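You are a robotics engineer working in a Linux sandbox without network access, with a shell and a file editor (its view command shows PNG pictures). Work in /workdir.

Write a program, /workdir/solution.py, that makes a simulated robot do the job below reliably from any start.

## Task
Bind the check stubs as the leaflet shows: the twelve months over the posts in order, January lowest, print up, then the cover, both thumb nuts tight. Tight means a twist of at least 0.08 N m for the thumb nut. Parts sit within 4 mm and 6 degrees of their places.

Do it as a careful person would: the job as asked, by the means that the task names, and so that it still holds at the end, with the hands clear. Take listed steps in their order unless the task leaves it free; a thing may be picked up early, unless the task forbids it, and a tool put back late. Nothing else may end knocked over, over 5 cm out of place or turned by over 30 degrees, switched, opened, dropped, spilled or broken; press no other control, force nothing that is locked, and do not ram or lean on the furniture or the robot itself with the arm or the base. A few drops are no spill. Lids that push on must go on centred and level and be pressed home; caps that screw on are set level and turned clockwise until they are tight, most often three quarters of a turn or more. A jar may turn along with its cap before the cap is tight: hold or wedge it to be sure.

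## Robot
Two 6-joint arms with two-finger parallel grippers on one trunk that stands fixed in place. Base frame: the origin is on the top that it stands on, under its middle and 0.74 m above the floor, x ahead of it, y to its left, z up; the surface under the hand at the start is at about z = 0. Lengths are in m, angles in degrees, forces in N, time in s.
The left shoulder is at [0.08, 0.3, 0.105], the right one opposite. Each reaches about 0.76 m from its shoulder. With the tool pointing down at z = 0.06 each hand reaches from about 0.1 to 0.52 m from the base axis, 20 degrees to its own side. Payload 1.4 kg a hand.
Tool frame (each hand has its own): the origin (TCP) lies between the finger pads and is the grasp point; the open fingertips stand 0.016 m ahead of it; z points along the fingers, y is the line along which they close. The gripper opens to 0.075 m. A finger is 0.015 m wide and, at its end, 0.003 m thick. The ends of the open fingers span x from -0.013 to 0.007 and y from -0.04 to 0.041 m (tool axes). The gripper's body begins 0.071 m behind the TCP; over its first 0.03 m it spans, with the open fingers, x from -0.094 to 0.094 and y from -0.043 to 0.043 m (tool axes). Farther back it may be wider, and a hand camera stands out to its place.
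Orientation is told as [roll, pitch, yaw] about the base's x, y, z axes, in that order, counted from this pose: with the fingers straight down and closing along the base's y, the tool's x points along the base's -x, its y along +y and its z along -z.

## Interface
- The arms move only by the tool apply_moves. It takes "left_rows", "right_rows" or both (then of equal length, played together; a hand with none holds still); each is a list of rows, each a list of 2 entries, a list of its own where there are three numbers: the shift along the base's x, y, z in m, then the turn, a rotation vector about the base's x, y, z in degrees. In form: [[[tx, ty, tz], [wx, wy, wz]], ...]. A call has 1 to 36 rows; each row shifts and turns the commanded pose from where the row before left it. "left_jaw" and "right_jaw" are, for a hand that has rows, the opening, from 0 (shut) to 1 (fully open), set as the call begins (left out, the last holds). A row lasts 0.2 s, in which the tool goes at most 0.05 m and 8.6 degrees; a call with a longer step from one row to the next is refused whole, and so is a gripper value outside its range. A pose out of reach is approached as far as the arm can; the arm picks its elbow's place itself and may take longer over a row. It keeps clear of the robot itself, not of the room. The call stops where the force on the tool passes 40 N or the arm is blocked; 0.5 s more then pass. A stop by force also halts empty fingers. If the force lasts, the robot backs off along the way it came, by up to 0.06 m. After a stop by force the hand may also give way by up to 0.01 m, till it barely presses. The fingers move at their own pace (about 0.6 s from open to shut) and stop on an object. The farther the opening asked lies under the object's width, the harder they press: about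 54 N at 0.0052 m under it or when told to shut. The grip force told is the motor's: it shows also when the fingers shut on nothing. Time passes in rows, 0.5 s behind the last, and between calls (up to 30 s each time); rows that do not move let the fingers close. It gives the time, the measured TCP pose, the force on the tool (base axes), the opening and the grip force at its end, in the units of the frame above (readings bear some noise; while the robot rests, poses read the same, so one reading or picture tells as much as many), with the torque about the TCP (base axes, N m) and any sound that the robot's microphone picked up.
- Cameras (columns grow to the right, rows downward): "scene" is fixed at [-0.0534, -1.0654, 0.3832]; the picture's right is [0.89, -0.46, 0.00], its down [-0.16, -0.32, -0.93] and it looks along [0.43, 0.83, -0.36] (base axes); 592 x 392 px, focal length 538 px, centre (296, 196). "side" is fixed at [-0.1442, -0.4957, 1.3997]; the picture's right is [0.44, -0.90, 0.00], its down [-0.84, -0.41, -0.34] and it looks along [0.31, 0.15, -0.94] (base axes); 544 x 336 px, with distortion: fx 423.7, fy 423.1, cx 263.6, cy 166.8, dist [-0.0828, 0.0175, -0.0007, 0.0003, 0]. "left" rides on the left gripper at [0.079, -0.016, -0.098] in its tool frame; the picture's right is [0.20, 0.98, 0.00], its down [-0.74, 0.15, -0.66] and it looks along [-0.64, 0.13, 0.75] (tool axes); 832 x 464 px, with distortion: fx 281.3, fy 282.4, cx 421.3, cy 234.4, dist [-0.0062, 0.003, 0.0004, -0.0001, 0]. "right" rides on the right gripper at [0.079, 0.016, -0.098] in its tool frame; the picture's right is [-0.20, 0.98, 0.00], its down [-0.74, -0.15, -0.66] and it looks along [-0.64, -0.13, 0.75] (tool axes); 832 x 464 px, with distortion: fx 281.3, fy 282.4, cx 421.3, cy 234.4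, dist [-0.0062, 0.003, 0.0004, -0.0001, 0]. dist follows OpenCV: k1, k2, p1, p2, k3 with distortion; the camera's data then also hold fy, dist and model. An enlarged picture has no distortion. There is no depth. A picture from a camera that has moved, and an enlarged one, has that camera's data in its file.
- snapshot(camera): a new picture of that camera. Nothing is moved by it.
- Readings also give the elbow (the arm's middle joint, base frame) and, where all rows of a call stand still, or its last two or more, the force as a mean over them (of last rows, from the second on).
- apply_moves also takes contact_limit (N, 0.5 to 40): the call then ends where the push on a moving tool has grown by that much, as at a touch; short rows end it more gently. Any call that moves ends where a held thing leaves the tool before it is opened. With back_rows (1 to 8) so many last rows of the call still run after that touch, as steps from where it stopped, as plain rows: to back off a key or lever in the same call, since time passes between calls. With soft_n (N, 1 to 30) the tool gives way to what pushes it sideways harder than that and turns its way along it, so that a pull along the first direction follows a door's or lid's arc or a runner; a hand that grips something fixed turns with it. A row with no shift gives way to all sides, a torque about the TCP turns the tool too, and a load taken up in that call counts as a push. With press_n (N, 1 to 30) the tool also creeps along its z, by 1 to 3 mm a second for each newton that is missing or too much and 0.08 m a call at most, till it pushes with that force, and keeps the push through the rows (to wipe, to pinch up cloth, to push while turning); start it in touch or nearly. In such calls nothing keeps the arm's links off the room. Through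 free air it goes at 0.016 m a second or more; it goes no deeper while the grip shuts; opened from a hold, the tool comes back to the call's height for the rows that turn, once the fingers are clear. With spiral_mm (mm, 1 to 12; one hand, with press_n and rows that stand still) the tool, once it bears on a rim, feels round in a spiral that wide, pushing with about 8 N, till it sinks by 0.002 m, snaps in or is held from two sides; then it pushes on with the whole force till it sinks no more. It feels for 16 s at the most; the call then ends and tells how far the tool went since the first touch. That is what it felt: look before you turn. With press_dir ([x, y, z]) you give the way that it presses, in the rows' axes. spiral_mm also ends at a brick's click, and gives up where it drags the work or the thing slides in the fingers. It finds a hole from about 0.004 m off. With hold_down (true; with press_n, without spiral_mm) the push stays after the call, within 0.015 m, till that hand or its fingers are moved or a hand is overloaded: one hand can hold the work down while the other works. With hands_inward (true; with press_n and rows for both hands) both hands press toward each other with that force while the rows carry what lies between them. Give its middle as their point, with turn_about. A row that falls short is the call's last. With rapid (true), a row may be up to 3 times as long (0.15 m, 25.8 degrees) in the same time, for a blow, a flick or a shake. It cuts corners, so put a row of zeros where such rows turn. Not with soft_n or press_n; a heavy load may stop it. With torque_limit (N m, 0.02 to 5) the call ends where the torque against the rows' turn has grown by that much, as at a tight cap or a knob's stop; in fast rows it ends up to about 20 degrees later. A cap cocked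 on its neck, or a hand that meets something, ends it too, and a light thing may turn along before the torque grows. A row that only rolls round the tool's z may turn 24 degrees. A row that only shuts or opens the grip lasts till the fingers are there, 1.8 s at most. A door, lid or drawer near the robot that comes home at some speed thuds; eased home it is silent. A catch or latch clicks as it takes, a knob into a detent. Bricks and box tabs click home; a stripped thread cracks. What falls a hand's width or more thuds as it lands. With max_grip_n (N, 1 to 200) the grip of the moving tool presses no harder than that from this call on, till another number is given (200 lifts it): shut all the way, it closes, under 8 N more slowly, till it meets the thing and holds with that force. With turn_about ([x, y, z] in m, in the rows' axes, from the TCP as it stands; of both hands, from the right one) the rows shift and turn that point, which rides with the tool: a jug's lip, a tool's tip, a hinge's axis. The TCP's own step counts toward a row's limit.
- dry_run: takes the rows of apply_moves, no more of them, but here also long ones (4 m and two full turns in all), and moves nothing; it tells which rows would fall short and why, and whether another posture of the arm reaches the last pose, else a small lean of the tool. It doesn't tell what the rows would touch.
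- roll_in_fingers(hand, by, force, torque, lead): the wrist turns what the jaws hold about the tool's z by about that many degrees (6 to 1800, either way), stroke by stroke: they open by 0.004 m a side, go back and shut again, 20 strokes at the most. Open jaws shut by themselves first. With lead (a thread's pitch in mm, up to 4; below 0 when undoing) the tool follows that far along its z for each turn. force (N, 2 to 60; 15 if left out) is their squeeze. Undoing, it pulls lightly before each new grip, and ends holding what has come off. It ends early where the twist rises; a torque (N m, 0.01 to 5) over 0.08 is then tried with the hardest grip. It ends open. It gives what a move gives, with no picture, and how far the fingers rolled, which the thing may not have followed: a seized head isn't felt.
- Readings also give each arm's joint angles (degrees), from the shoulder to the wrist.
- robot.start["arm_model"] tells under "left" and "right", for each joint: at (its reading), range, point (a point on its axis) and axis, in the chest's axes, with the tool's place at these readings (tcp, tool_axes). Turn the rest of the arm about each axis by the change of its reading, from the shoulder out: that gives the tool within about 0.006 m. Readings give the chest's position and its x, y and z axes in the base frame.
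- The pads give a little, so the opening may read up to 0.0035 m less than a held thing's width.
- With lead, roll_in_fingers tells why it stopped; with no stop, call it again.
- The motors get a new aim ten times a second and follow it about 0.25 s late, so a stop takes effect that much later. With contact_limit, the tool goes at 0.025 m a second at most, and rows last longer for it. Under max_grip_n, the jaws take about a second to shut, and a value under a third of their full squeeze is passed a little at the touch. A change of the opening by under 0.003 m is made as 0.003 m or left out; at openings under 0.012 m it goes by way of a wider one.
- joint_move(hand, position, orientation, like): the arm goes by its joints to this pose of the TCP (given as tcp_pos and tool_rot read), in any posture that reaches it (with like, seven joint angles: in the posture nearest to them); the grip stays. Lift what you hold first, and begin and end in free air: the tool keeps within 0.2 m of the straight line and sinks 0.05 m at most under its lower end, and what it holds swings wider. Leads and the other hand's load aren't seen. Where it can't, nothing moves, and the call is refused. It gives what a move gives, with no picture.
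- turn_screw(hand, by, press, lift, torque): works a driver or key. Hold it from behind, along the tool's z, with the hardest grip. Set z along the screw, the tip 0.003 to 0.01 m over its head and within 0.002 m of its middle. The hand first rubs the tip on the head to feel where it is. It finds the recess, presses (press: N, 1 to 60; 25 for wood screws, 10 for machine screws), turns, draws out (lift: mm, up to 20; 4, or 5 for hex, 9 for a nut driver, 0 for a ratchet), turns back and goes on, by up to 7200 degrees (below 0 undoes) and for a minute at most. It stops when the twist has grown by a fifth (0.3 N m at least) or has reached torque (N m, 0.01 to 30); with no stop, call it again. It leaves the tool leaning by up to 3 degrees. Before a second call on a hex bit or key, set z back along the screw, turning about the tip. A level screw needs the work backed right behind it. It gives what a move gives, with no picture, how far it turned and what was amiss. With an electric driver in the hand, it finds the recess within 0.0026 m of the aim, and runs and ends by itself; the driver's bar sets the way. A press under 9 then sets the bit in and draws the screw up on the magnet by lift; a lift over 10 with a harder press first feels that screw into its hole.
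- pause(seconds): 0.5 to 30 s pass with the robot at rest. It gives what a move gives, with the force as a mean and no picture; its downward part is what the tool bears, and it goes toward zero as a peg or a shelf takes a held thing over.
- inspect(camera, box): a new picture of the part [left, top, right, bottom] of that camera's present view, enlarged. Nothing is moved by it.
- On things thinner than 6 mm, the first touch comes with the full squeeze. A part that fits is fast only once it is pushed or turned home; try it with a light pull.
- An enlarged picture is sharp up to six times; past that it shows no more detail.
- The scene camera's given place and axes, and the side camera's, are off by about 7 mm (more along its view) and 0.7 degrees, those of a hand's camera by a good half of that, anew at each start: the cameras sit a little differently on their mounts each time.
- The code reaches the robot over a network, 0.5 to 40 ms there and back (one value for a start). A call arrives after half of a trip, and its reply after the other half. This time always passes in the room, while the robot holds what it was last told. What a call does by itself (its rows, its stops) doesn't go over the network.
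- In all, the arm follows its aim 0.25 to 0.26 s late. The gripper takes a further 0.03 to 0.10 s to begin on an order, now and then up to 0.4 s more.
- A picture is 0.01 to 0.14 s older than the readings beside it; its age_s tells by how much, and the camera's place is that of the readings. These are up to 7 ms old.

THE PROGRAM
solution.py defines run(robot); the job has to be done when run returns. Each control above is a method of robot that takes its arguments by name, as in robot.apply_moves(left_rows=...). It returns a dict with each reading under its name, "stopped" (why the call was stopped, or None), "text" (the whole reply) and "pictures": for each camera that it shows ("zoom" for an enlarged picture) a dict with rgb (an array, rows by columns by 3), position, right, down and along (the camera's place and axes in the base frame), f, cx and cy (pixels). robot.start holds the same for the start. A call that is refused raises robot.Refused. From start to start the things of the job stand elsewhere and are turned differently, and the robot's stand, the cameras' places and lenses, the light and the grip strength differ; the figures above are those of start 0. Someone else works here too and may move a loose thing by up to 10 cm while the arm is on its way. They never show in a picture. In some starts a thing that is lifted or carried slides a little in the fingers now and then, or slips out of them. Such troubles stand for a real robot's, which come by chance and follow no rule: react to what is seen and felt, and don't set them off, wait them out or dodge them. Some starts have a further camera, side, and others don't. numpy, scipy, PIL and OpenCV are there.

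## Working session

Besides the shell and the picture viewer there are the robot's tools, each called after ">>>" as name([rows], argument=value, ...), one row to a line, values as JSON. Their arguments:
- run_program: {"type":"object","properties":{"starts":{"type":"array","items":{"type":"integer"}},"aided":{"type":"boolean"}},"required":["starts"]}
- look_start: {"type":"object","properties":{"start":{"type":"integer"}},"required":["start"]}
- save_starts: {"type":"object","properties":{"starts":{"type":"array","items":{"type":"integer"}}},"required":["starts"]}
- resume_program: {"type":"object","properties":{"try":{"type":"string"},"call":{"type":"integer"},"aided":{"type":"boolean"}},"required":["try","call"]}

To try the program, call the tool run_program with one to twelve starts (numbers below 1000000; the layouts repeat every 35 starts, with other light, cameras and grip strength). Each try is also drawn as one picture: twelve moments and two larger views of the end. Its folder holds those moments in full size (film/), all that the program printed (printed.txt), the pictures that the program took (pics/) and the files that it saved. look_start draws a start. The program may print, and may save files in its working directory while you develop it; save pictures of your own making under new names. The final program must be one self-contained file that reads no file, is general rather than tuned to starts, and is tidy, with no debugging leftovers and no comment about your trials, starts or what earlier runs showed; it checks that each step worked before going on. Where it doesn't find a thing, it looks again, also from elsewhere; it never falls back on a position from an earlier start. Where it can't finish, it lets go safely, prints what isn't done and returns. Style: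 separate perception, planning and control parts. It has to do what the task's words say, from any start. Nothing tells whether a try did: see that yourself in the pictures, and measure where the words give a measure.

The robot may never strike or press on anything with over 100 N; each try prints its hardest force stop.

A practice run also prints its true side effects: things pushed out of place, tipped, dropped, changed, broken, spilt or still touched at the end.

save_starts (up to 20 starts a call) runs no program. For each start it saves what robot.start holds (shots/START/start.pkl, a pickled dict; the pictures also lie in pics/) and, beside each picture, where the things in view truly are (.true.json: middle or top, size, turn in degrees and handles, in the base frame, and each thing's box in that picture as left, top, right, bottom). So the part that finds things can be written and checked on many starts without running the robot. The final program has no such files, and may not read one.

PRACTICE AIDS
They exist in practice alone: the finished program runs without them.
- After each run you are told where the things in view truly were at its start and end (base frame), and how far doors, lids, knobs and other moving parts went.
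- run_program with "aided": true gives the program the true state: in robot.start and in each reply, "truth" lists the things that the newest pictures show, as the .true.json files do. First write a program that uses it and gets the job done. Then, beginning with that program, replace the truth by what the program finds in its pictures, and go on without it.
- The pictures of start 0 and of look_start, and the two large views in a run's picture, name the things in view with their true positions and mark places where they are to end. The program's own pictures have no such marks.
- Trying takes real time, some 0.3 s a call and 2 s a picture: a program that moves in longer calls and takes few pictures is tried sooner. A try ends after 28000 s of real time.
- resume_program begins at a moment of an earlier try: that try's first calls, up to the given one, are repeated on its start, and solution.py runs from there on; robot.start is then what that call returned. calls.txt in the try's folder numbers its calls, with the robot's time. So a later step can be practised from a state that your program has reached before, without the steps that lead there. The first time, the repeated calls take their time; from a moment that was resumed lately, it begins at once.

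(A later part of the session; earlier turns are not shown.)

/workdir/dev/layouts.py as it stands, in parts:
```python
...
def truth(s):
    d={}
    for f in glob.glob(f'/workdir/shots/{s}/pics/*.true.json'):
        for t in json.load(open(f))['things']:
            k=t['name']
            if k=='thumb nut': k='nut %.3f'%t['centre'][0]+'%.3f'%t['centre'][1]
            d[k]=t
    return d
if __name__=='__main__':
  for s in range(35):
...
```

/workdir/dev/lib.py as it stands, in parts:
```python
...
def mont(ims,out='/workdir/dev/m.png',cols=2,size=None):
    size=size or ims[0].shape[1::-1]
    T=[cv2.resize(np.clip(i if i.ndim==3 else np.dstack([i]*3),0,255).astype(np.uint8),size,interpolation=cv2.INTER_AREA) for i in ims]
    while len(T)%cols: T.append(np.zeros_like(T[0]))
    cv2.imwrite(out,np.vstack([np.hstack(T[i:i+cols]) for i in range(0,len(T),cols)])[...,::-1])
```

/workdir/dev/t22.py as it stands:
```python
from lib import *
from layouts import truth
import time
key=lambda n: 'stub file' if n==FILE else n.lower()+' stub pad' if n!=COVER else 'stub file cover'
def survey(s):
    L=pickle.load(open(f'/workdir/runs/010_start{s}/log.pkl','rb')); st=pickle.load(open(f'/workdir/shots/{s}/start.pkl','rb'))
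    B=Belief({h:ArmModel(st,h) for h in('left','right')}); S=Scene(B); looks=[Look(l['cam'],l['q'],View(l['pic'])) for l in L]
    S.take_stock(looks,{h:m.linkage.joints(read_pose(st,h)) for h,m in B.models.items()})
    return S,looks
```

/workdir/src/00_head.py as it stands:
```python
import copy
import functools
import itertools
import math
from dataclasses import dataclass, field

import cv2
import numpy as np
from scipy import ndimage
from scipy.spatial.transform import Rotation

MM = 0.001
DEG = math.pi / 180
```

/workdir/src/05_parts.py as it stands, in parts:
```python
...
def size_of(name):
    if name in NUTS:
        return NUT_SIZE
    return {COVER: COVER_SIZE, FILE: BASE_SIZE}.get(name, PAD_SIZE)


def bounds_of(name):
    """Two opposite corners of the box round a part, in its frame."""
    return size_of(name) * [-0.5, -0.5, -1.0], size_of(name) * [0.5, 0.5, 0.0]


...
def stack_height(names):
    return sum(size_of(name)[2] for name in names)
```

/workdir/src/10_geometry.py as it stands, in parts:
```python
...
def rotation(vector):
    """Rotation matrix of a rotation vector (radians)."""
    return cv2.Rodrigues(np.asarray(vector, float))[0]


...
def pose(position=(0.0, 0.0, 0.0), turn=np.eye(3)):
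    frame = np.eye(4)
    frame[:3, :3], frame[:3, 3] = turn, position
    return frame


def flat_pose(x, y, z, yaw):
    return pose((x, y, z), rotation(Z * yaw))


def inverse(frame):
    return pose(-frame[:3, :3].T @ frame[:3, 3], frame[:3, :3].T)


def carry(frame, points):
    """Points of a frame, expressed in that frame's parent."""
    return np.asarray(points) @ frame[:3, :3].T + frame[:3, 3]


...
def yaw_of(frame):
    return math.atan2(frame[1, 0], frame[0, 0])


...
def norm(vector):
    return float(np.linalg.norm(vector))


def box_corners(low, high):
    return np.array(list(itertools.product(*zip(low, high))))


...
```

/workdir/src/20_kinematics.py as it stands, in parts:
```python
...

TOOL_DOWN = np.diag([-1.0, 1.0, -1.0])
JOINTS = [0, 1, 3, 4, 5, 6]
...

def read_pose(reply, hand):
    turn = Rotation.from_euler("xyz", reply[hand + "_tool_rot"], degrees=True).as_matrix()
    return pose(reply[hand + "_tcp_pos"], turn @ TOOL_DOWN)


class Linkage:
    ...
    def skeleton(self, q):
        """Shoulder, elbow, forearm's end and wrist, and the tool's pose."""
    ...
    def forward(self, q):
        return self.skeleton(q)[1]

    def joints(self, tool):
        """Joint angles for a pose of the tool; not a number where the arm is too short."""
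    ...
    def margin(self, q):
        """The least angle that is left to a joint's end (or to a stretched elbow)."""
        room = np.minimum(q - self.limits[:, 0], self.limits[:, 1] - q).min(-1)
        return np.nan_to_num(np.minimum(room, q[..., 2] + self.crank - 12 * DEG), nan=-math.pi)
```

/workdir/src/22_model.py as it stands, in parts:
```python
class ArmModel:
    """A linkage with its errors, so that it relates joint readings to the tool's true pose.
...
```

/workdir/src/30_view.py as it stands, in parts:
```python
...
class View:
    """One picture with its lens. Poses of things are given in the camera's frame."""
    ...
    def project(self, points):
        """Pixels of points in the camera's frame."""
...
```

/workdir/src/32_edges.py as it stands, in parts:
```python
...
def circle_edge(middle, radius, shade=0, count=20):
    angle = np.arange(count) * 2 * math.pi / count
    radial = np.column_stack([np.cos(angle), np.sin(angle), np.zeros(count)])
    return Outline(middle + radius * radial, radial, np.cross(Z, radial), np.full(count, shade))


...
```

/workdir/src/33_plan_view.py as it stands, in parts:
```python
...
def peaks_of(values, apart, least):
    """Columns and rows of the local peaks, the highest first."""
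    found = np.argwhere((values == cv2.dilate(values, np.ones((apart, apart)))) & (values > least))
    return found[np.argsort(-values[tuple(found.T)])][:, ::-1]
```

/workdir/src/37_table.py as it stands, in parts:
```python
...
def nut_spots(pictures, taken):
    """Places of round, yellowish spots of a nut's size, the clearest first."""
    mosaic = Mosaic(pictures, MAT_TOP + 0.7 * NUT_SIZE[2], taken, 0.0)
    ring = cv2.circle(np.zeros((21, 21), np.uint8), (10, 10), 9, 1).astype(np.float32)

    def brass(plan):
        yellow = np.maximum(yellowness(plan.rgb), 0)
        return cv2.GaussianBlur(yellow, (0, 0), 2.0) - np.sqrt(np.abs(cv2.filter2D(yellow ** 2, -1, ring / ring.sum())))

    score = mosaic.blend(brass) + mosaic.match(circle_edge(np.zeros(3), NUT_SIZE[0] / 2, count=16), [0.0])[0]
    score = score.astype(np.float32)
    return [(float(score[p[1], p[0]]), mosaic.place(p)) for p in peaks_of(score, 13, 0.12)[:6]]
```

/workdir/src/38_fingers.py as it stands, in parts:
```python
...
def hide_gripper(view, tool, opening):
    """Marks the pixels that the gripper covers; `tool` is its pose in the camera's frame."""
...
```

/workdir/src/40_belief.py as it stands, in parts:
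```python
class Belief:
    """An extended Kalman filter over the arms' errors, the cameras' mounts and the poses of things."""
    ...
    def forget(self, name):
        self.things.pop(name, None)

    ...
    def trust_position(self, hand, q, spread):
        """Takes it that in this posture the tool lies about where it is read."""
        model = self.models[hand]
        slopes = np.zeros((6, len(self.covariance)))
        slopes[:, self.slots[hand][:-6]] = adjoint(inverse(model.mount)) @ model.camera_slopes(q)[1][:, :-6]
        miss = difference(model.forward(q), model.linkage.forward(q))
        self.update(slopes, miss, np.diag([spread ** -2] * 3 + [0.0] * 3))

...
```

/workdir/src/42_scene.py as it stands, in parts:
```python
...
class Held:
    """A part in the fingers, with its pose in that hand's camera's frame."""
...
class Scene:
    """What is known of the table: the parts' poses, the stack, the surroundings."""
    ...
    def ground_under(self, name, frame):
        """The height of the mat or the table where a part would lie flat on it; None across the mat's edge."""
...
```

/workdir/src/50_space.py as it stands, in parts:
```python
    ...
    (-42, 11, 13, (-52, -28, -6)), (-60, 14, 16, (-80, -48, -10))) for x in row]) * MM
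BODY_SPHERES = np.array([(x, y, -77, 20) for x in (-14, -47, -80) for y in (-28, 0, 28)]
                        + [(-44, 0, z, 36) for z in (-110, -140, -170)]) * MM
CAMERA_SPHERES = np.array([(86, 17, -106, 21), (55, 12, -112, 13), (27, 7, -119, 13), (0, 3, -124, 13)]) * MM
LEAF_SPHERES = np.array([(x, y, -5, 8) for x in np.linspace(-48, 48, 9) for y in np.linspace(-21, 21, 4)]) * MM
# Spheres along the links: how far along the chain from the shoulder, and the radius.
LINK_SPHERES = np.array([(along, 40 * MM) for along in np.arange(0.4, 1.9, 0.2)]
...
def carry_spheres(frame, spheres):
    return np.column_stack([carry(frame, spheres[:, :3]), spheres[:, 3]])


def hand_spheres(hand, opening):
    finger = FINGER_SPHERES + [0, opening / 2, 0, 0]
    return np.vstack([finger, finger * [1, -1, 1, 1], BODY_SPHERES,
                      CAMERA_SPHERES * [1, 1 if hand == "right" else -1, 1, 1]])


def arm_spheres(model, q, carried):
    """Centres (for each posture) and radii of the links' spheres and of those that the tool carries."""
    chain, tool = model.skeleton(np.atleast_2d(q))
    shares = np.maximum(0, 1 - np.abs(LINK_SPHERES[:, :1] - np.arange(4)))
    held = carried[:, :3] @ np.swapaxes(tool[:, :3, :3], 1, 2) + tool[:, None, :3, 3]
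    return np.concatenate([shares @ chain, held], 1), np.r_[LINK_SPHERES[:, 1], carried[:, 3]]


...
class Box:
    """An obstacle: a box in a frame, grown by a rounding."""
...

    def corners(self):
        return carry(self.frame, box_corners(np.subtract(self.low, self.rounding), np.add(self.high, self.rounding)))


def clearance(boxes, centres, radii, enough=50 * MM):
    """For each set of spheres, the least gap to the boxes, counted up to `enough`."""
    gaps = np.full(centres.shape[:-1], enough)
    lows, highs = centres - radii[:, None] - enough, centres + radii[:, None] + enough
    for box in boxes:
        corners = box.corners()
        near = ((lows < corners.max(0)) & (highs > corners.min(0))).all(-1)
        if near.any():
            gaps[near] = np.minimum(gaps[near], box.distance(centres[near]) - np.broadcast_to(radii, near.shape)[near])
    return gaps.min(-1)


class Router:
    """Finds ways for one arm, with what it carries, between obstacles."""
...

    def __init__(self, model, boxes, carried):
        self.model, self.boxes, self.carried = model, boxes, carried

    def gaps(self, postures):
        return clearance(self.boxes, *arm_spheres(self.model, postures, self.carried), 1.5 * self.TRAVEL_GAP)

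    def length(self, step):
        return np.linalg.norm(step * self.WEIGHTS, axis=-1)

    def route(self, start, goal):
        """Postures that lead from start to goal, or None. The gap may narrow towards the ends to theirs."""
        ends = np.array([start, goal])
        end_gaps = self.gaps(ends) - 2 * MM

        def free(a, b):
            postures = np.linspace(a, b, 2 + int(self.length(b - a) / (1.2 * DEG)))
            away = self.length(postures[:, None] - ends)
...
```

```bash
cd /workdir; python3 - <<'E'
def sub(f,a,b):
    s=open(f).read(); assert a in s,(f,a); open(f,'w').write(s.replace(a,b))
sub('src/00_head.py','import copy\n','import collections\nimport copy\n')
sub('src/20_kinematics.py','TOOL_DOWN = ','HANDS = ("left", "right")\nTOOL_DOWN = ')
sub('src/20_kinematics.py','def read_pose','''def posture(hand, degrees):
    """A posture of the right arm, mirrored for the left one."""
    return np.radians(degrees) * ([1] * 6 if hand == "right" else [-1, 1, 1, 1, -1, -1])


def read_pose''')
sub('src/37_table.py','return [(float(score[p[1], p[0]]), mosaic.place(p)) for p in peaks_of(score, 13, 0.12)[:6]]','return list(mosaic.place(peaks_of(score.astype(np.float32), 13, 0.2)[:6]))')
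sub('src/37_table.py','    score = score.astype(np.float32)\n','')
sub('src/50_space.py','''[(x, y, -77, 20) for x in (-14, -47, -80) for y in (-28, 0, 28)]
                        + [(-44, 0, z, 36) for z in (-110, -140, -170)]) * MM
CAMERA_SPHERES = np.array([(86, 17, -106, 21), (55, 12, -112, 13), (27, 7, -119, 13), (0, 3, -124, 13)]) * MM''','''[(x, y, -77, 23) for x in (-14, -36, -58, -80) for y in (-28, -9, 9, 28)]
                        + [(-44, 0, z, 40) for z in (-110, -140, -170)]) * MM
CAMERA_SPHERES = np.array([(86, 17, -106, 25), (55, 12, -112, 16), (27, 7, -119, 16), (0, 3, -124, 16)]) * MM''')
sub('src/50_space.py','''    def __init__(self, model, boxes, carried):
        self.model, self.boxes, self.carried = model, boxes, carried

    def gaps(self, postures):
        return clearance(self.boxes, *arm_spheres(self.model, postures, self.carried), 1.5 * self.TRAVEL_GAP)
''','''    def __init__(self, model, boxes, carried):
        self.model, self.boxes, self.carried = model, boxes, carried

    def gaps(self, postures):
        return clearance(self.boxes, *arm_spheres(self.model, postures, self.carried), 1.2 * self.TRAVEL_GAP)

    def strain(self, tools, gap=0.7 * MM):
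        """For an array of tool poses: 0 if at ease, more near a joint's end, endless if out of reach or in touch."""
        postures = self.model.joints(tools)
        margins = self.model.linkage.margin(postures)
        strain = np.where(margins > self.JOINT_MARGIN, np.maximum(0, 2 - margins / (4 * DEG)), np.inf)
        reached = np.isfinite(strain)
        if reached.any():
            strain[reached] += np.where(self.gaps(postures[reached]) > gap, 0, np.inf)
        return strain
''')
sub('src/50_space.py','''    lows, highs = centres - radii[:, None] - enough, centres + radii[:, None] + enough
    for box in boxes:
        corners = box.corners()
        near = ((lows < corners.max(0)) & (highs > corners.min(0))).all(-1)
        if near.any():
            gaps[near] = np.minimum(gaps[near], box.distance(centres[near]) - np.broadcast_to(radii, near.shape)[near])
    return gaps.min(-1)
''','''    lows, highs = centres.min(0) - radii[:, None] - enough, centres.max(0) + radii[:, None] + enough
    for box in boxes:
        near = ((lows < box.bounds[1]) & (highs > box.bounds[0])).all(-1)
        if near.any():
            gaps = np.minimum(gaps, (box.distance(centres[:, near]) - radii[near]).min(-1))
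    return gaps
''')
sub('src/50_space.py','gaps = np.full(centres.shape[:-1], enough)','gaps = np.full(len(centres), enough)')
sub('src/50_space.py','''    def corners(self):
        return carry(self.frame, box_corners(np.subtract(self.low, self.rounding), np.add(self.high, self.rounding)))
''','''    @functools.cached_property
    def bounds(self):
        corners = carry(self.frame, box_corners(self.low, self.high))
        return corners.min(0) - self.rounding, corners.max(0) + self.rounding
''')
sub('src/10_geometry.py','def inverse(frame):','''def raised(height):
    """A shift along z; for an array of heights, an array of them."""
    frames = np.tile(np.eye(4), np.shape(height) + (1, 1))
    frames[..., 2, 3] = height
    return frames


def facing(direction):
    """A rotation that turns z into that direction by the shortest way."""
    axis = np.cross(Z, direction)
    return rotation(axis / (norm(axis) + 1e-12) * math.atan2(norm(axis), direction[2]))


def inverse(frame):''')
E
cat > src/52_obstacles.py <<'E'
PARKED = (-25, -10, 75, 80, 0, 0)
PART_ROUNDING = 1.5 * MM


def capsule(start, end, radius):
    return Box(pose(start, facing(end - start)), (0, 0, 0), (0, 0, norm(end - start)), radius)


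def leaning_board(foot, half_width):
    return Box(foot @ pose(turn=rotation(Y * LEAFLET_LEAN)), (0, -half_width, 0), (0.2, half_width, LEAFLET_HEIGHT), 5 * MM)


def robot_boxes(models, hand):
    """The mast, the arms' feet, and the other arm where it is parked."""
    boxes = [capsule(np.array([-0.01, 0.0, 0.0]), np.array([-0.01, 0.0, 0.7]), 60 * MM)]
    for other, model in models.items():
        foot = pose(model.linkage.foot)
        boxes += [Box(foot, (-0.02, -0.02, 0), (0.02, 0.02, 0.105), 22 * MM), Box(foot, (-0.036, -0.102, 0), (0.036, 0.102, 0.01))]
        if other != hand:
            chain, tool = model.skeleton(posture(other, PARKED))
            boxes += [capsule(start, end, 45 * MM) for start, end in zip(chain, chain[1:])]
            boxes.append(Box(tool, (-0.1, -0.06, -0.19), (0.11, 0.06, 0.02)))
    return boxes


def ground_boxes(scene):
    table = Box(np.eye(4), (-1, -2, -0.1), (2, 2, 0))
    return [table] if scene.mat is None else [table, Box(scene.mat, MAT_SIZE * [-0.5, -0.5, -1], MAT_SIZE * [0.5, 0.5, 0])]


def thing_boxes(scene, without=()):
    """All that stands on the table; until the file is found, all the room in which something might."""
    if FILE not in scene.things:
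        return [Box(np.eye(4), (0.22, -2, 0), (2, 2, MAT_TOP + BASE_SIZE[2] + POST_HEIGHT + 15 * MM)),
                Box(np.eye(4), (-1, -2, 0), (2, 2, CLOTH_HEIGHT)), leaning_board(pose((0.44, 0, 0)), 2)]
    file, half = scene.things[FILE], COVER_SIZE * [0.5, 0.5, 0]
    boxes = [Box(frame, *bounds_of(name), PART_ROUNDING) for name, frame in scene.things.items()
             if name not in (*without, *scene.stack)]
    boxes += [Box(file, post, post + Z * (POST_HEIGHT - POST_RADIUS), POST_RADIUS + PART_ROUNDING) for post in HOLES]
    boxes += [Box(file, -half, half + Z * stack_height(scene.stack)), leaning_board(scene.leaflet, LEAFLET_WIDTH / 2 + 10 * MM)]
    for frame, size in scene.cloths:
        for inset, height in ((8 * MM, 0.4 * CLOTH_HEIGHT), (35 * MM, CLOTH_HEIGHT)):
            boxes.append(Box(frame, np.r_[inset - size / 2, 0], np.r_[size / 2 - inset, height]))
    return boxes


def router_for(scene, hand, opening, without=()):
    """A router for an arm, with what it holds; the other arm is taken to be parked."""
    models, carried = scene.belief.models, hand_spheres(hand, opening)
    if scene.held and scene.held.name not in without:
        spheres = NUT_SPHERES if scene.held.name in NUTS else LEAF_SPHERES
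        carried = np.vstack([carried, carry_spheres(models[hand].mount @ scene.held.frame, spheres)])
    return Router(models[hand], robot_boxes(models, hand) + ground_boxes(scene) + thing_boxes(scene, without), carried)
E
sed -i 's/^# Spheres along the links/NUT_SPHERES = np.array([(0, 0, -6.5, 11.5)]) * MM\n&/' src/50_space.py
cat > src/54_viewpoints.py <<'E'
class Viewpoints:
    """Postures from which a hand's camera looks down on the table."""
    AREA = np.stack(np.meshgrid(np.arange(0.04, 0.53, 0.04), np.arange(-0.66, 0.67, 0.04), [0.015]), -1).reshape(-1, 3)

    def __init__(self, model, picture):
        self.model, self.lens = model, View(picture)
        hide_gripper(self.lens, inverse(model.mount), FULL_OPENING)
        self.room = cv2.distanceTransform(np.pad(1 - self.lens.hidden, 1), cv2.DIST_L2, 3)[1:-1, 1:-1]
        low, high = np.radians([[-100, -40, 30, 0, -55, -110], [100, 60, 140, 84, 55, 110]])
        postures = np.random.default_rng(0).uniform(low, high, (12000, 6))
        cameras = model.forward(postures) @ model.mount
        self.postures = postures[(cameras[:, 2, 2] < -0.35) & (cameras[:, 2, 3] > 0.12) & (cameras[:, 0, 3] > 0.0)]

    def quality(self, postures, points, radius):
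        """How well each posture shows a thing of that radius at each point, from 0 to 1."""
        cameras = self.model.forward(postures) @ self.model.mount
        rays = points - cameras[:, None, :3, 3]
        local, distance = rays @ cameras[:, :3, :3], np.linalg.norm(rays, axis=-1)
        pixels = np.clip(self.lens.project(local), 0, [self.lens.width - 1, self.lens.height - 1]).astype(int)
        whole = self.room[pixels[..., 1], pixels[..., 0]] * local[..., 2] > radius * self.lens.focal[0]
        steep = -rays[..., 2] / distance
        return whole * np.clip(5 * steep - 2.8, 0, 1) * np.clip((READING_RANGE - distance) / 0.12, 0, 1)

    def clear(self, router):
        return self.postures[router.gaps(self.postures) > router.TRAVEL_GAP]

    def sweep(self, router, count, radius=55 * MM):
        """Postures that together show the work area; each shows most of what the earlier ones left out."""
        postures = self.clear(router)[:1500]
        quality, wanted = self.quality(postures, self.AREA, radius), np.ones(len(self.AREA))
        for _ in range(count):
            best = (quality @ wanted).argmax()
            wanted *= 1 - 0.85 * quality[best]
            quality[best] = 0
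            yield postures[best]

    def close_to(self, router, point, radius, tried=()):
        """A posture that shows a point from nearby, away from the camera places tried, and how well it does."""
        postures = self.clear(router)
        places = (self.model.forward(postures) @ self.model.mount)[:, :3, 3]
        worth = self.quality(postures, point[None], radius)[:, 0] / np.maximum(np.linalg.norm(places - point, axis=1), 0.2)
        for place in tried:
            worth *= np.minimum(np.linalg.norm(places - place, axis=1) / 0.12, 1)
        return postures[worth.argmax()], worth.max()
E
cat > src/56_leaf_plans.py <<'E'
APPROACH = 45 * MM
HOVER, ENTRY = 8 * MM, 9 * MM


@dataclass
class Grip:
    """How a hand is to take a part: the tool's pose in the part's frame, and the opening to come with."""
    hand: str
    tool: np.ndarray
    opening: float


def grip_pose(turn, depth, along=0.0):
    """The tool's pose with that turn, the fingertips `depth` below the part's top and `along` its x."""
    lowest = (FINGER_TIP * [1, 0, 1] @ turn[2]).min()
    return pose(X * along - turn[:, 2] * [1, 1, 0] * 12 * MM - Z * (depth + lowest), turn)


@functools.cache
def leaf_grips(name):
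    """Tool poses across a leaf's width, and how much each is disliked. A lean towards the camera shows a post best."""
    tools, dislikes = [], []
    for about, lean, along, spare in itertools.product((0, 180), range(-35, 31, 5), (-28, -14, 0, 14, 28), (2, 4)):
        turn = rotation(Z * about * DEG) @ rotation(Y * lean * DEG) @ TOOL_DOWN
        tools.append(grip_pose(turn, size_of(name)[2] - spare * MM, along * MM))
        dislikes.append(abs(lean + 20) / 40 + (along / 30) ** 2 + (spare - 2) / 2)
    return np.array(tools), np.array(dislikes)


class LeafPlanner:
    """Chooses how to take a leaf so that it can be put over the posts, at once or after setting it down."""
    LEANS = np.array([np.eye(4)] + [pose(turn=rotation(axis * 4 * DEG)) for axis in (X, -X, Y, -Y)])
    SIDE_ROOMS = (6.5 * MM, 3.5 * MM)
    DETOUR = 3.0

    def __init__(self, scene):
        self.scene = scene
        self.failed = []

    def over_posts(self, name, height):
        """A leaf's pose with its underside that high over the posts' tips."""
        return self.scene.things[FILE] @ raised(POST_HEIGHT + size_of(name)[2] + height)

    def picking(self, hand, name, frames, tools):
        """For a leaf at each of the frames and each tool pose: the cost of taking it so, and the opening."""
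        tools = frames[:, None] @ tools
        costs, openings = np.full(tools.shape[:2], np.inf), np.zeros(tools.shape[:2])
        for rank, room in enumerate(self.SIDE_ROOMS):
            opening, wanted = size_of(name)[1] + 2 * room, np.isinf(costs)
            router = router_for(self.scene, hand, opening, [name])
            costs[wanted], openings[wanted] = router.strain(tools[wanted]) + 0.7 * rank, opening
            wanted &= np.isfinite(costs)
            costs[wanted] += router.strain(raised(APPROACH) @ tools[wanted], 5 * MM) / 2
        return costs, openings

    def threading(self, hand, name, tools):
        """For each tool pose in the leaf's frame: the cost, the leaf's lean, and the lowest height that it can go to."""
        router = router_for(self.scene, hand, size_of(name)[1] + 2 * self.SIDE_ROOMS[0], [name])
        entry = sum(router.strain(self.over_posts(name, height) @ self.LEANS[:, None] @ tools) / 2
                    for height in (HOVER, -ENTRY)) + 1.5 * (np.arange(len(self.LEANS)) > 0)[:, None]
        costs, leans, lowest = entry.min(0), self.LEANS[entry.argmin(0)], np.full(len(tools), -ENTRY)
        seat = stack_height(self.scene.stack) - POST_HEIGHT + 2 * MM
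        going = np.isfinite(costs)
        for height in np.linspace(-ENTRY, seat, math.ceil(abs(seat + ENTRY) / (6 * MM)) + 1)[1:]:
            going[going] = np.isfinite(router.strain(self.over_posts(name, height) @ tools[going], 2 * MM))
            lowest[going] = height
        lowest = np.maximum(lowest, seat)
        return costs + np.maximum(lowest - seat - 55 * MM, 0) / (20 * MM), leans, lowest

    def dislikes(self, hand, name):
        """How much each grip is disliked; those like one that has failed on this leaf, more."""
        tools, dislikes = leaf_grips(name)
        for failed_name, grip in self.failed:
            if (failed_name, grip.hand) == (name, hand):
                dislikes = dislikes + 1.5 * np.exp(-np.linalg.norm(tools - grip.tool, axis=(1, 2)) / 0.4)
        return dislikes

    def plan(self, name):
        """A grip, and the place to set the leaf down at first (None: straight onto the posts); or None."""
        tools, frame = leaf_grips(name)[0], self.scene.things[name]
        picks = {hand: [part[0] for part in self.picking(hand, name, frame[None], tools)] for hand in HANDS}
        threads = {hand: self.threading(hand, name, tools)[0] + self.dislikes(hand, name) for hand in HANDS}
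        hand = min(HANDS, key=lambda hand: (picks[hand][0] + threads[hand]).min())
        costs = picks[hand][0] + threads[hand]
        best, plan = costs.min(), (Grip(hand, tools[costs.argmin()], picks[hand][1][costs.argmin()]), None)
        if best > self.DETOUR + min(thread.min() for thread in threads.values()):
            spots, onward = self.way_stations(name, threads)
            for hand, (costs, openings) in picks.items():
                costs = costs + self.dislikes(hand, name)
                chosen = varied_best(costs, tools)
                totals = self.picking(hand, name, spots, tools[chosen])[0] + costs[chosen] + onward[:, None] + self.DETOUR
                if totals.size and totals.min() < best:
                    spot, index = np.unravel_index(totals.argmin(), totals.shape)
                    best, plan = totals.min(), (Grip(hand, tools[chosen[index]], openings[chosen[index]]), spots[spot])
        return plan if np.isfinite(best) else None

    def way_stations(self, name, threads):
        """Free places for a leaf, and the cost of getting it from there onto the posts."""
        spots, tools = free_spots(self.scene, name), leaf_grips(name)[0]
        onward = np.full(len(spots), 50.0)
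        for hand, costs in threads.items():
            chosen = varied_best(costs, tools)
            totals = self.picking(hand, name, spots, tools[chosen])[0] + costs[chosen]
            onward = np.minimum(onward, totals.min(1, initial=np.inf))
        return spots, onward + 2 * np.linalg.norm(spots[:, :2, 3] - self.scene.things[FILE][:2, 3], axis=1)


def varied_best(costs, tools, count=6):
    """Indices of a few cheap tool poses that differ from each other."""
    costs, chosen = costs.copy(), []
    while len(chosen) < count and np.isfinite(costs.min()):
        chosen.append(costs.argmin())
        costs[np.linalg.norm(tools - tools[chosen[-1]], axis=(1, 2)) < 0.3] = np.inf
    return np.array(chosen, int)


def free_spots(scene, name, count=400):
    """Level poses for a part, on the mat or before it, with room around."""
    reach = MAT_SIZE[:2] / 2 - 30 * MM
    drawn = np.random.default_rng(2).uniform([-reach[0] - 0.12, -reach[1], -math.pi], [*reach, math.pi], (4000, 3))
    spots = np.array([scene.mat @ flat_pose(x, y, size_of(name)[2], yaw) for x, y, yaw in drawn])
    spheres = NUT_SPHERES if name in NUTS else LEAF_SPHERES
    centres = spheres[:, :3] @ np.swapaxes(spots[:, :3, :3], 1, 2) + spots[:, None, :3, 3]
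    gaps = clearance(thing_boxes(scene, [name]) + robot_boxes(scene.belief.models, None), centres, spheres[:, 3])
    free = []
    for spot in spots[(gaps > 8 * MM) & (spots[:, 0, 3] > 0.1)]:
        ground = scene.ground_under(name, spot)
        if ground is not None and len(free) < count:
            free.append(raised(ground - MAT_TOP) @ spot)
    return np.array(free).reshape(-1, 4, 4)
E
cat > dev/mock.py <<'E'
from t22 import *
NOM=truth(3)
def true_frame(t,h):
    # tilt direction unknown: level at the highest point's height for tilted things
    return flat_pose(*t['centre'][:2],t['centre'][2]+h/2,t['yaw']*DEG)
def mock(s):
    st=pickle.load(open(f'/workdir/shots/{s}/start.pkl','rb')); T=truth(s); B=Belief({h:ArmModel(st,h) for h in HANDS}); S=Scene(B)
    for h,m in B.models.items(): B.trust_position(h,m.linkage.joints(read_pose(st,h)),3*MM)
    d=np.median([np.subtract(T[k]['centre'],NOM[k]['centre'])[:2] for k in T if 'pad' in k and k in NOM and abs(T[k]['yaw']+90)<7 and abs(NOM[k]['yaw']+90)<7],0); d=np.round(d/.05)*.05
    S.mat=flat_pose(.299+d[0],-.097+d[1],MAT_TOP,0); S.leaflet=S.mat@pose((.164,-.235,-MAT_TOP)); S.cloths=[(S.mat@flat_pose(.02,-.46,-.006,0),np.array([.22,.18])),(S.mat@flat_pose(.24,.47,-.006,0),np.array([.24,.2]))]
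    for n in LEAVES:
        if key(n) in T:
            f=true_frame(T[key(n)],size_of(n)[2]); f[2,3]=max(f[2,3],size_of(n)[2]+(MAT_TOP if S.ground_under(n,f)!=0 else 0)); B.place(n,f,np.zeros(6))
    B.place(FILE,flat_pose(*T['stub file']['centre'][:2],.018,T['stub file']['yaw']*DEG),np.zeros(6))
    for n,t in zip(NUTS,[t for k,t in T.items() if 'nut' in k]): B.place(n,true_frame(t,.013),np.zeros(6))
    return S,st
def describe(g):
    z=g.tool[:3,2]; s=1 if g.tool[1,1]>0 else -1; return '%s%+d a%d'%(g.hand[0],s,round(-math.atan2(z[0]*s,-z[2])/DEG))
if __name__=='__main__':
  for s in map(int,sys.argv[1:]):
    S,st=mock(s); P=LeafPlanner(S); out=[]; t=time.time(); bad=0; tr=0
    for n in LEAVES:
        txt=n[:3]
        if n not in S.things: S.stack.append(n); continue
        for k in range(3):
            p=P.plan(n)
            if p is None: txt+=' NONE'; break
            g,spot=p; m=S.belief.models[g.hand]; t1=time.time(); a=m.joints(raised(APPROACH)@S.things[n]@g.tool)
            if router_for(S,g.hand,g.opening).route(posture(g.hand,PARKED),a) is None: txt+=' NOROUTE1'
            c,lean,low=P.threading(g.hand,n,g.tool[None]); b=m.joints((P.over_posts(n,HOVER)@lean[0] if spot is None else raised(APPROACH)@spot)@g.tool)
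            S.belief.forget(n); S.held=Held(n,inverse(g.tool@m.mount))
            if router_for(S,g.hand,.052).route(a,b) is None: txt+=' NOROUTE2'
            S.held=None; tr+=time.time()-t1; txt+=' '+describe(g)
            if spot is None: txt+=' c%.1f f%d'%(c[0],(low[0]+POST_HEIGHT-stack_height(S.stack))/MM); break
            S.belief.place(n,spot,np.zeros(6)); txt+=' >'
        S.stack.append(n); out.append(txt)
    print(s,'%.0fs(%.0f)'%(time.time()-t,tr),' | '.join(out),flush=True)
E
cd dev; (python3 mock.py 0 3 &  python3 mock.py 15 21; wait)
```

```text
0 1s(1) JAN r-1 a-10 c2.8 f62 | FEB r-1 a-10 c2.5 f54 | MAR r-1 a-10 c2.5 f43 | APR r-1 a-10 c2.5 f32 | MAY r-1 a-10 c2.5 f24 | JUN r-1 a-10 c2.5 f13 | JUL r-1 a-10 c2.5 f1 | AUG r+1 a-5 c2.5 f2 | SEP r+1 a-5 c2.5 f2 | OCT r-1 a-10 c2.5 f2 | NOV r-1 a-15 c2.4 f2 | DEC r-1 a-10 c2.5 f2 | COV r-1 a-10 c2.5 f2
3 3s(1) JAN r-1 a-15 c0.2 f62 | FEB l+1 a-30 c0.1 f60 | MAR r-1 a-20 c0.0 f43 | APR l+1 a-25 c0.0 f38 | MAY r+1 a-20 > r-1 a-20 c0.0 f24 | JUN l-1 a-20 > r-1 a-20 c0.0 f13 | JUL r-1 a-20 c0.0 f1 | AUG r-1 a-15 c0.0 f2 | SEP r-1 a-20 c0.0 f2 | OCT l+1 a-25 c0.0 f2 | NOV l+1 a-25 c0.0 f2 | DEC l+1 a-25 c0.0 f2 | COV r-1 a-20 c0.0 f2
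15 5s(1) JAN l+1 a-20 > l-1 a-15 c0.0 f55 | FEB l-1 a-15 c0.0 f48 | MAR r-1 a-20 > l-1 a-20 c0.0 f43 | APR l-1 a-20 c0.0 f32 | MAY l-1 a-20 c0.0 f24 | JUN l+1 a-20 > l-1 a-20 c0.0 f13 | JUL l-1 a-20 c0.0 f1 | AUG l+1 a-20 > l-1 a-20 c0.0 f2 | SEP r-1 a-20 > l-1 a-20 c0.0 f2 | OCT l-1 a-20 c0.0 f2 | NOV l-1 a-20 c0.0 f2 | DEC l+1 a-20 > l-1 a-20 c0.0 f2 | COV l-1 a-15 c0.0 f2
21 2s(1) JAN r-1 a-10 c0.9 f62 | FEB r+1 a25 c0.1 f7 | MAR r-1 a-25 c0.0 f49 | APR r-1 a-25 c0.0 f38 | MAY r-1 a-25 c0.0 f30 | JUN r-1 a-25 c0.0 f19 | JUL r-1 a-25 c0.0 f8 | AUG r-1 a-15 c0.4 f2 | SEP r-1 a-25 c0.0 f2 | OCT l-1 a-35 c0.0 f2 | NOV l-1 a-35 c0.0 f2 | DEC r-1 a-25 c0.0 f2 | COV r-1 a-25 c0.0 f2
```

```bash
cd /workdir/dev; (python3 mock.py $(seq 0 2 34) > a.txt &  python3 mock.py $(seq 1 2 33) > b.txt; wait); sort -n a.txt b.txt > all.txt; python3 - <<'E'
import re
for l in open('/workdir/dev/all.txt'):
    p=l.strip().split(' | '); print(' '.join(p[0].split()[:2]),'regrasps',l.count('>'),'maxc',max(map(float,re.findall(r' c([\d.]+|inf)',l))),'maxfall',max(map(int,re.findall(r' f(\d+)',l))),[x for x in p if 'NO' in x.replace('NOV','') or x.count('>')>1])
E
```

```text
0 1s(1) regrasps 0 maxc 2.8 maxfall 62 []
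1 3s(1) regrasps 1 maxc 0.3 maxfall 55 ['COV NONE']
2 2s(1) regrasps 1 maxc 1.2 maxfall 74 []
3 3s(1) regrasps 2 maxc 0.2 maxfall 62 []
4 3s(1) regrasps 1 maxc 0.1 maxfall 55 ['COV NONE']
5 2s(1) regrasps 0 maxc 0.3 maxfall 62 []
6 2s(1) regrasps 0 maxc 0.8 maxfall 62 []
7 3s(1) regrasps 1 maxc 0.1 maxfall 55 []
8 3s(1) regrasps 1 maxc 0.4 maxfall 55 ['COV NONE']
9 3s(1) regrasps 1 maxc 0.4 maxfall 55 []
10 3s(1) regrasps 0 maxc 2.2 maxfall 55 ['MAY NONE']
11 3s(1) regrasps 1 maxc 0.1 maxfall 55 ['COV NONE']
12 2s(1) regrasps 0 maxc 0.3 maxfall 55 []
13 2s(1) regrasps 0 maxc 0.1 maxfall 60 []
14 3s(1) regrasps 2 maxc 0.2 maxfall 55 []
15 5s(1) regrasps 6 maxc 0.0 maxfall 55 []
16 2s(1) regrasps 0 maxc 2.3 maxfall 55 []
17 2s(1) regrasps 0 maxc 0.7 maxfall 55 ['OCT NONE']
18 2s(1) regrasps 1 maxc 0.2 maxfall 55 []
19 4s(1) regrasps 1 maxc 1.2 maxfall 74 ['OCT NONE', 'COV NONE']
20 3s(1) regrasps 2 maxc 0.2 maxfall 62 []
21 2s(1) regrasps 0 maxc 0.9 maxfall 62 []
22 2s(1) regrasps 0 maxc 0.3 maxfall 62 ['COV NONE']
23 2s(1) regrasps 0 maxc 0.8 maxfall 55 []
24 3s(1) regrasps 1 maxc 2.4 maxfall 80 []
25 2s(1) regrasps 0 maxc 0.1 maxfall 60 []
26 3s(1) regrasps 2 maxc 0.2 maxfall 60 []
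27 2s(1) regrasps 0 maxc 0.6 maxfall 55 []
28 3s(1) regrasps 1 maxc 0.1 maxfall 55 []
29 2s(1) regrasps 1 maxc 0.6 maxfall 60 []
30 2s(1) regrasps 1 maxc 0.2 maxfall 55 []
31 2s(1) regrasps 0 maxc 2.5 maxfall 62 []
32 2s(1) regrasps 0 maxc 1.2 maxfall 74 []
33 3s(1) regrasps 1 maxc 1.2 maxfall 74 []
34 4s(1) regrasps 3 maxc 1.2 maxfall 74 []
```

```bash
cd /workdir/dev; cat > t28.py <<'E'
from mock import *
for s,n in((1,COVER),(4,COVER),(8,COVER),(22,COVER),(10,'MAY'),(17,'OCTOBER'),(19,'OCTOBER')):
    S,st=mock(s); S.stack=list(LEAVES[:LEAVES.index(n)]); P=LeafPlanner(S); tools=leaf_grips(n)[0]; f=S.things[n]
    print(s,n,f[:3,3].round(3),round(yaw_of(f)/DEG),'file',S.things[FILE][:2,3],round(yaw_of(S.things[FILE])/DEG),'mat',S.mat[:2,3],truth(s)[key(n)]['tilt'])
    for h in HANDS:
        R=router_for(S,h,size_of(n)[1]+.007,[n]); m=R.model; q=m.joints(f@tools); ok=m.linkage.margin(q)>2*DEG
        print('  ',h,'reach',ok.sum(),'thread',np.isfinite(P.threading(h,n,tools)[0]).sum(),'pick',np.isfinite(P.picking(h,n,f[None],tools)[0]).sum())
        if ok.any():
            c,r=arm_spheres(m,q[ok],R.carried); g=np.array([(b.distance(c)-r) for b in R.boxes]); k=g.min((0,2)).argmax(); b,sp=np.unravel_index(g[:,k].argmin(),g[:,k].shape)
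            print('     best gap %.1f'%(g[b,k,sp]/MM),'box',R.boxes[b].frame[:3,3].round(3),R.boxes[b].high,'sphere',R.carried[sp-len(LINK_SPHERES)]/MM if sp>=len(LINK_SPHERES) else sp)
E
python3 t28.py
```

```text
1 COVER [ 0.398 -0.037  0.014] -92 file [ 0.32  -0.045] -90 mat [ 0.349 -0.047] 0
   left reach 72 thread 46 pick 0
     best gap -9.3 box [ 0.32  -0.045  0.018] [0.0545 0.027  0.12  ] sphere [-80.  -44.5 -60.   16. ]
   right reach 106 thread 69 pick 0
     best gap -6.6 box [ 0.32  -0.045  0.018] [0.0545 0.027  0.12  ] sphere [-10.  -44.5 -60.   16. ]
4 COVER [ 0.441 -0.125  0.014] -24 file [ 0.32  -0.095] -90 mat [ 0.349 -0.097] 0
   left reach 24 thread 36 pick 0
     best gap -33.4 box [ 0.32  -0.095  0.018] [0.0545 0.027  0.12  ] sphere [  55.  -12. -112.   16.]
   right reach 106 thread 117 pick 0
     best gap 1.9 box [ 0.513 -0.332  0.   ] (0.2, 0.22, 0.32) sphere [-80.   44.5 -60.   16. ]
8 COVER [ 0.449 -0.009  0.014] 2 file [ 0.32  -0.045] -90 mat [ 0.349 -0.047] 0
   left reach 60 thread 46 pick 0
     best gap -8.0 box [ 0.32  -0.045  0.018] [0.0545 0.027  0.12  ] sphere [  86.  -17. -106.   25.]
   right reach 66 thread 70 pick 0
     best gap -9.2 box [ 0.32  -0.045  0.018] [0.0545 0.027  0.12  ] sphere [  86.   17. -106.   25.]
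22 COVER [0.442 0.182 0.014] -14 file [0.32  0.155] -90 mat [0.349 0.153] 0
   left reach 97 thread 145 pick 0
     best gap 0.4 box [ 0.513 -0.082  0.   ] (0.2, 0.22, 0.32) sphere [-80.  -9. -77.  23.]
   right reach 0 thread 15 pick 0
10 MAY [0.032 0.119 0.01 ] -126 file [ 0.31  -0.096] -90 mat [ 0.349 -0.097] 0
   left reach 150 thread 36 pick 0
     best gap 4.6 box [0.06 0.3  0.  ] (0.02, 0.02, 0.105) sphere [  86.  -17. -106.   25.]
   right reach 98 thread 112 pick 0
     best gap -15.6 box [-0.01  0.    0.  ] (0, 0, 0.7) sphere 4
17 OCTOBER [0.193 0.327 0.016] -13 file [0.274 0.205] -93 mat [0.299 0.203] 0
   left reach 168 thread 146 pick 0
     best gap -5.2 box [0.274 0.205 0.018] [0.0545 0.027  0.09  ] sphere [-80.  -43.5 -60.   16. ]
   right reach 0 thread 8 pick 0
19 OCTOBER [0.099 0.031 0.01 ] 96 file [ 0.32  -0.145] -90 mat [ 0.349 -0.147] 0
   left reach 136 thread 18 pick 0
     best gap 3.9 box [0. 0. 0.] (2, 2, 0) sphere [-4.5 30.9 14.8  1.5]
   right reach 118 thread 142 pick 0
     best gap 0.2 box [-0.01  0.    0.  ] (0, 0, 0.7) sphere 7
```

```bash
cd /workdir/dev; cat > t29.py <<'E'
from mock import *
ims=[]
for s,cam in((10,'scene'),(19,'scene'),(10,'side'),(19,'side'),(3,'side'),(3,'scene')):
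    st=pickle.load(open(f'/workdir/shots/{s}/start.pkl','rb'))
    if cam not in st['pictures']: continue
    v=View(st['pictures'][cam]); K=2; im=cv2.resize((np.clip(v.rgb/255,0,1)**.7*255).astype(np.uint8),None,fx=K,fy=K,interpolation=cv2.INTER_CUBIC)
    for z in(0,.05,.1,.2,.3):
        p=v.project(carry(inverse(v.told),circle_edge(np.array([-.01,0,z]),.06,count=40).points)); cv2.polylines(im,[np.round(p*K).astype(np.int32)],True,(255,0,0),1)
    ims.append(im)
mont(ims[:4],size=(900,596))
E
python3 t29.py
```

```text
(no output)
```

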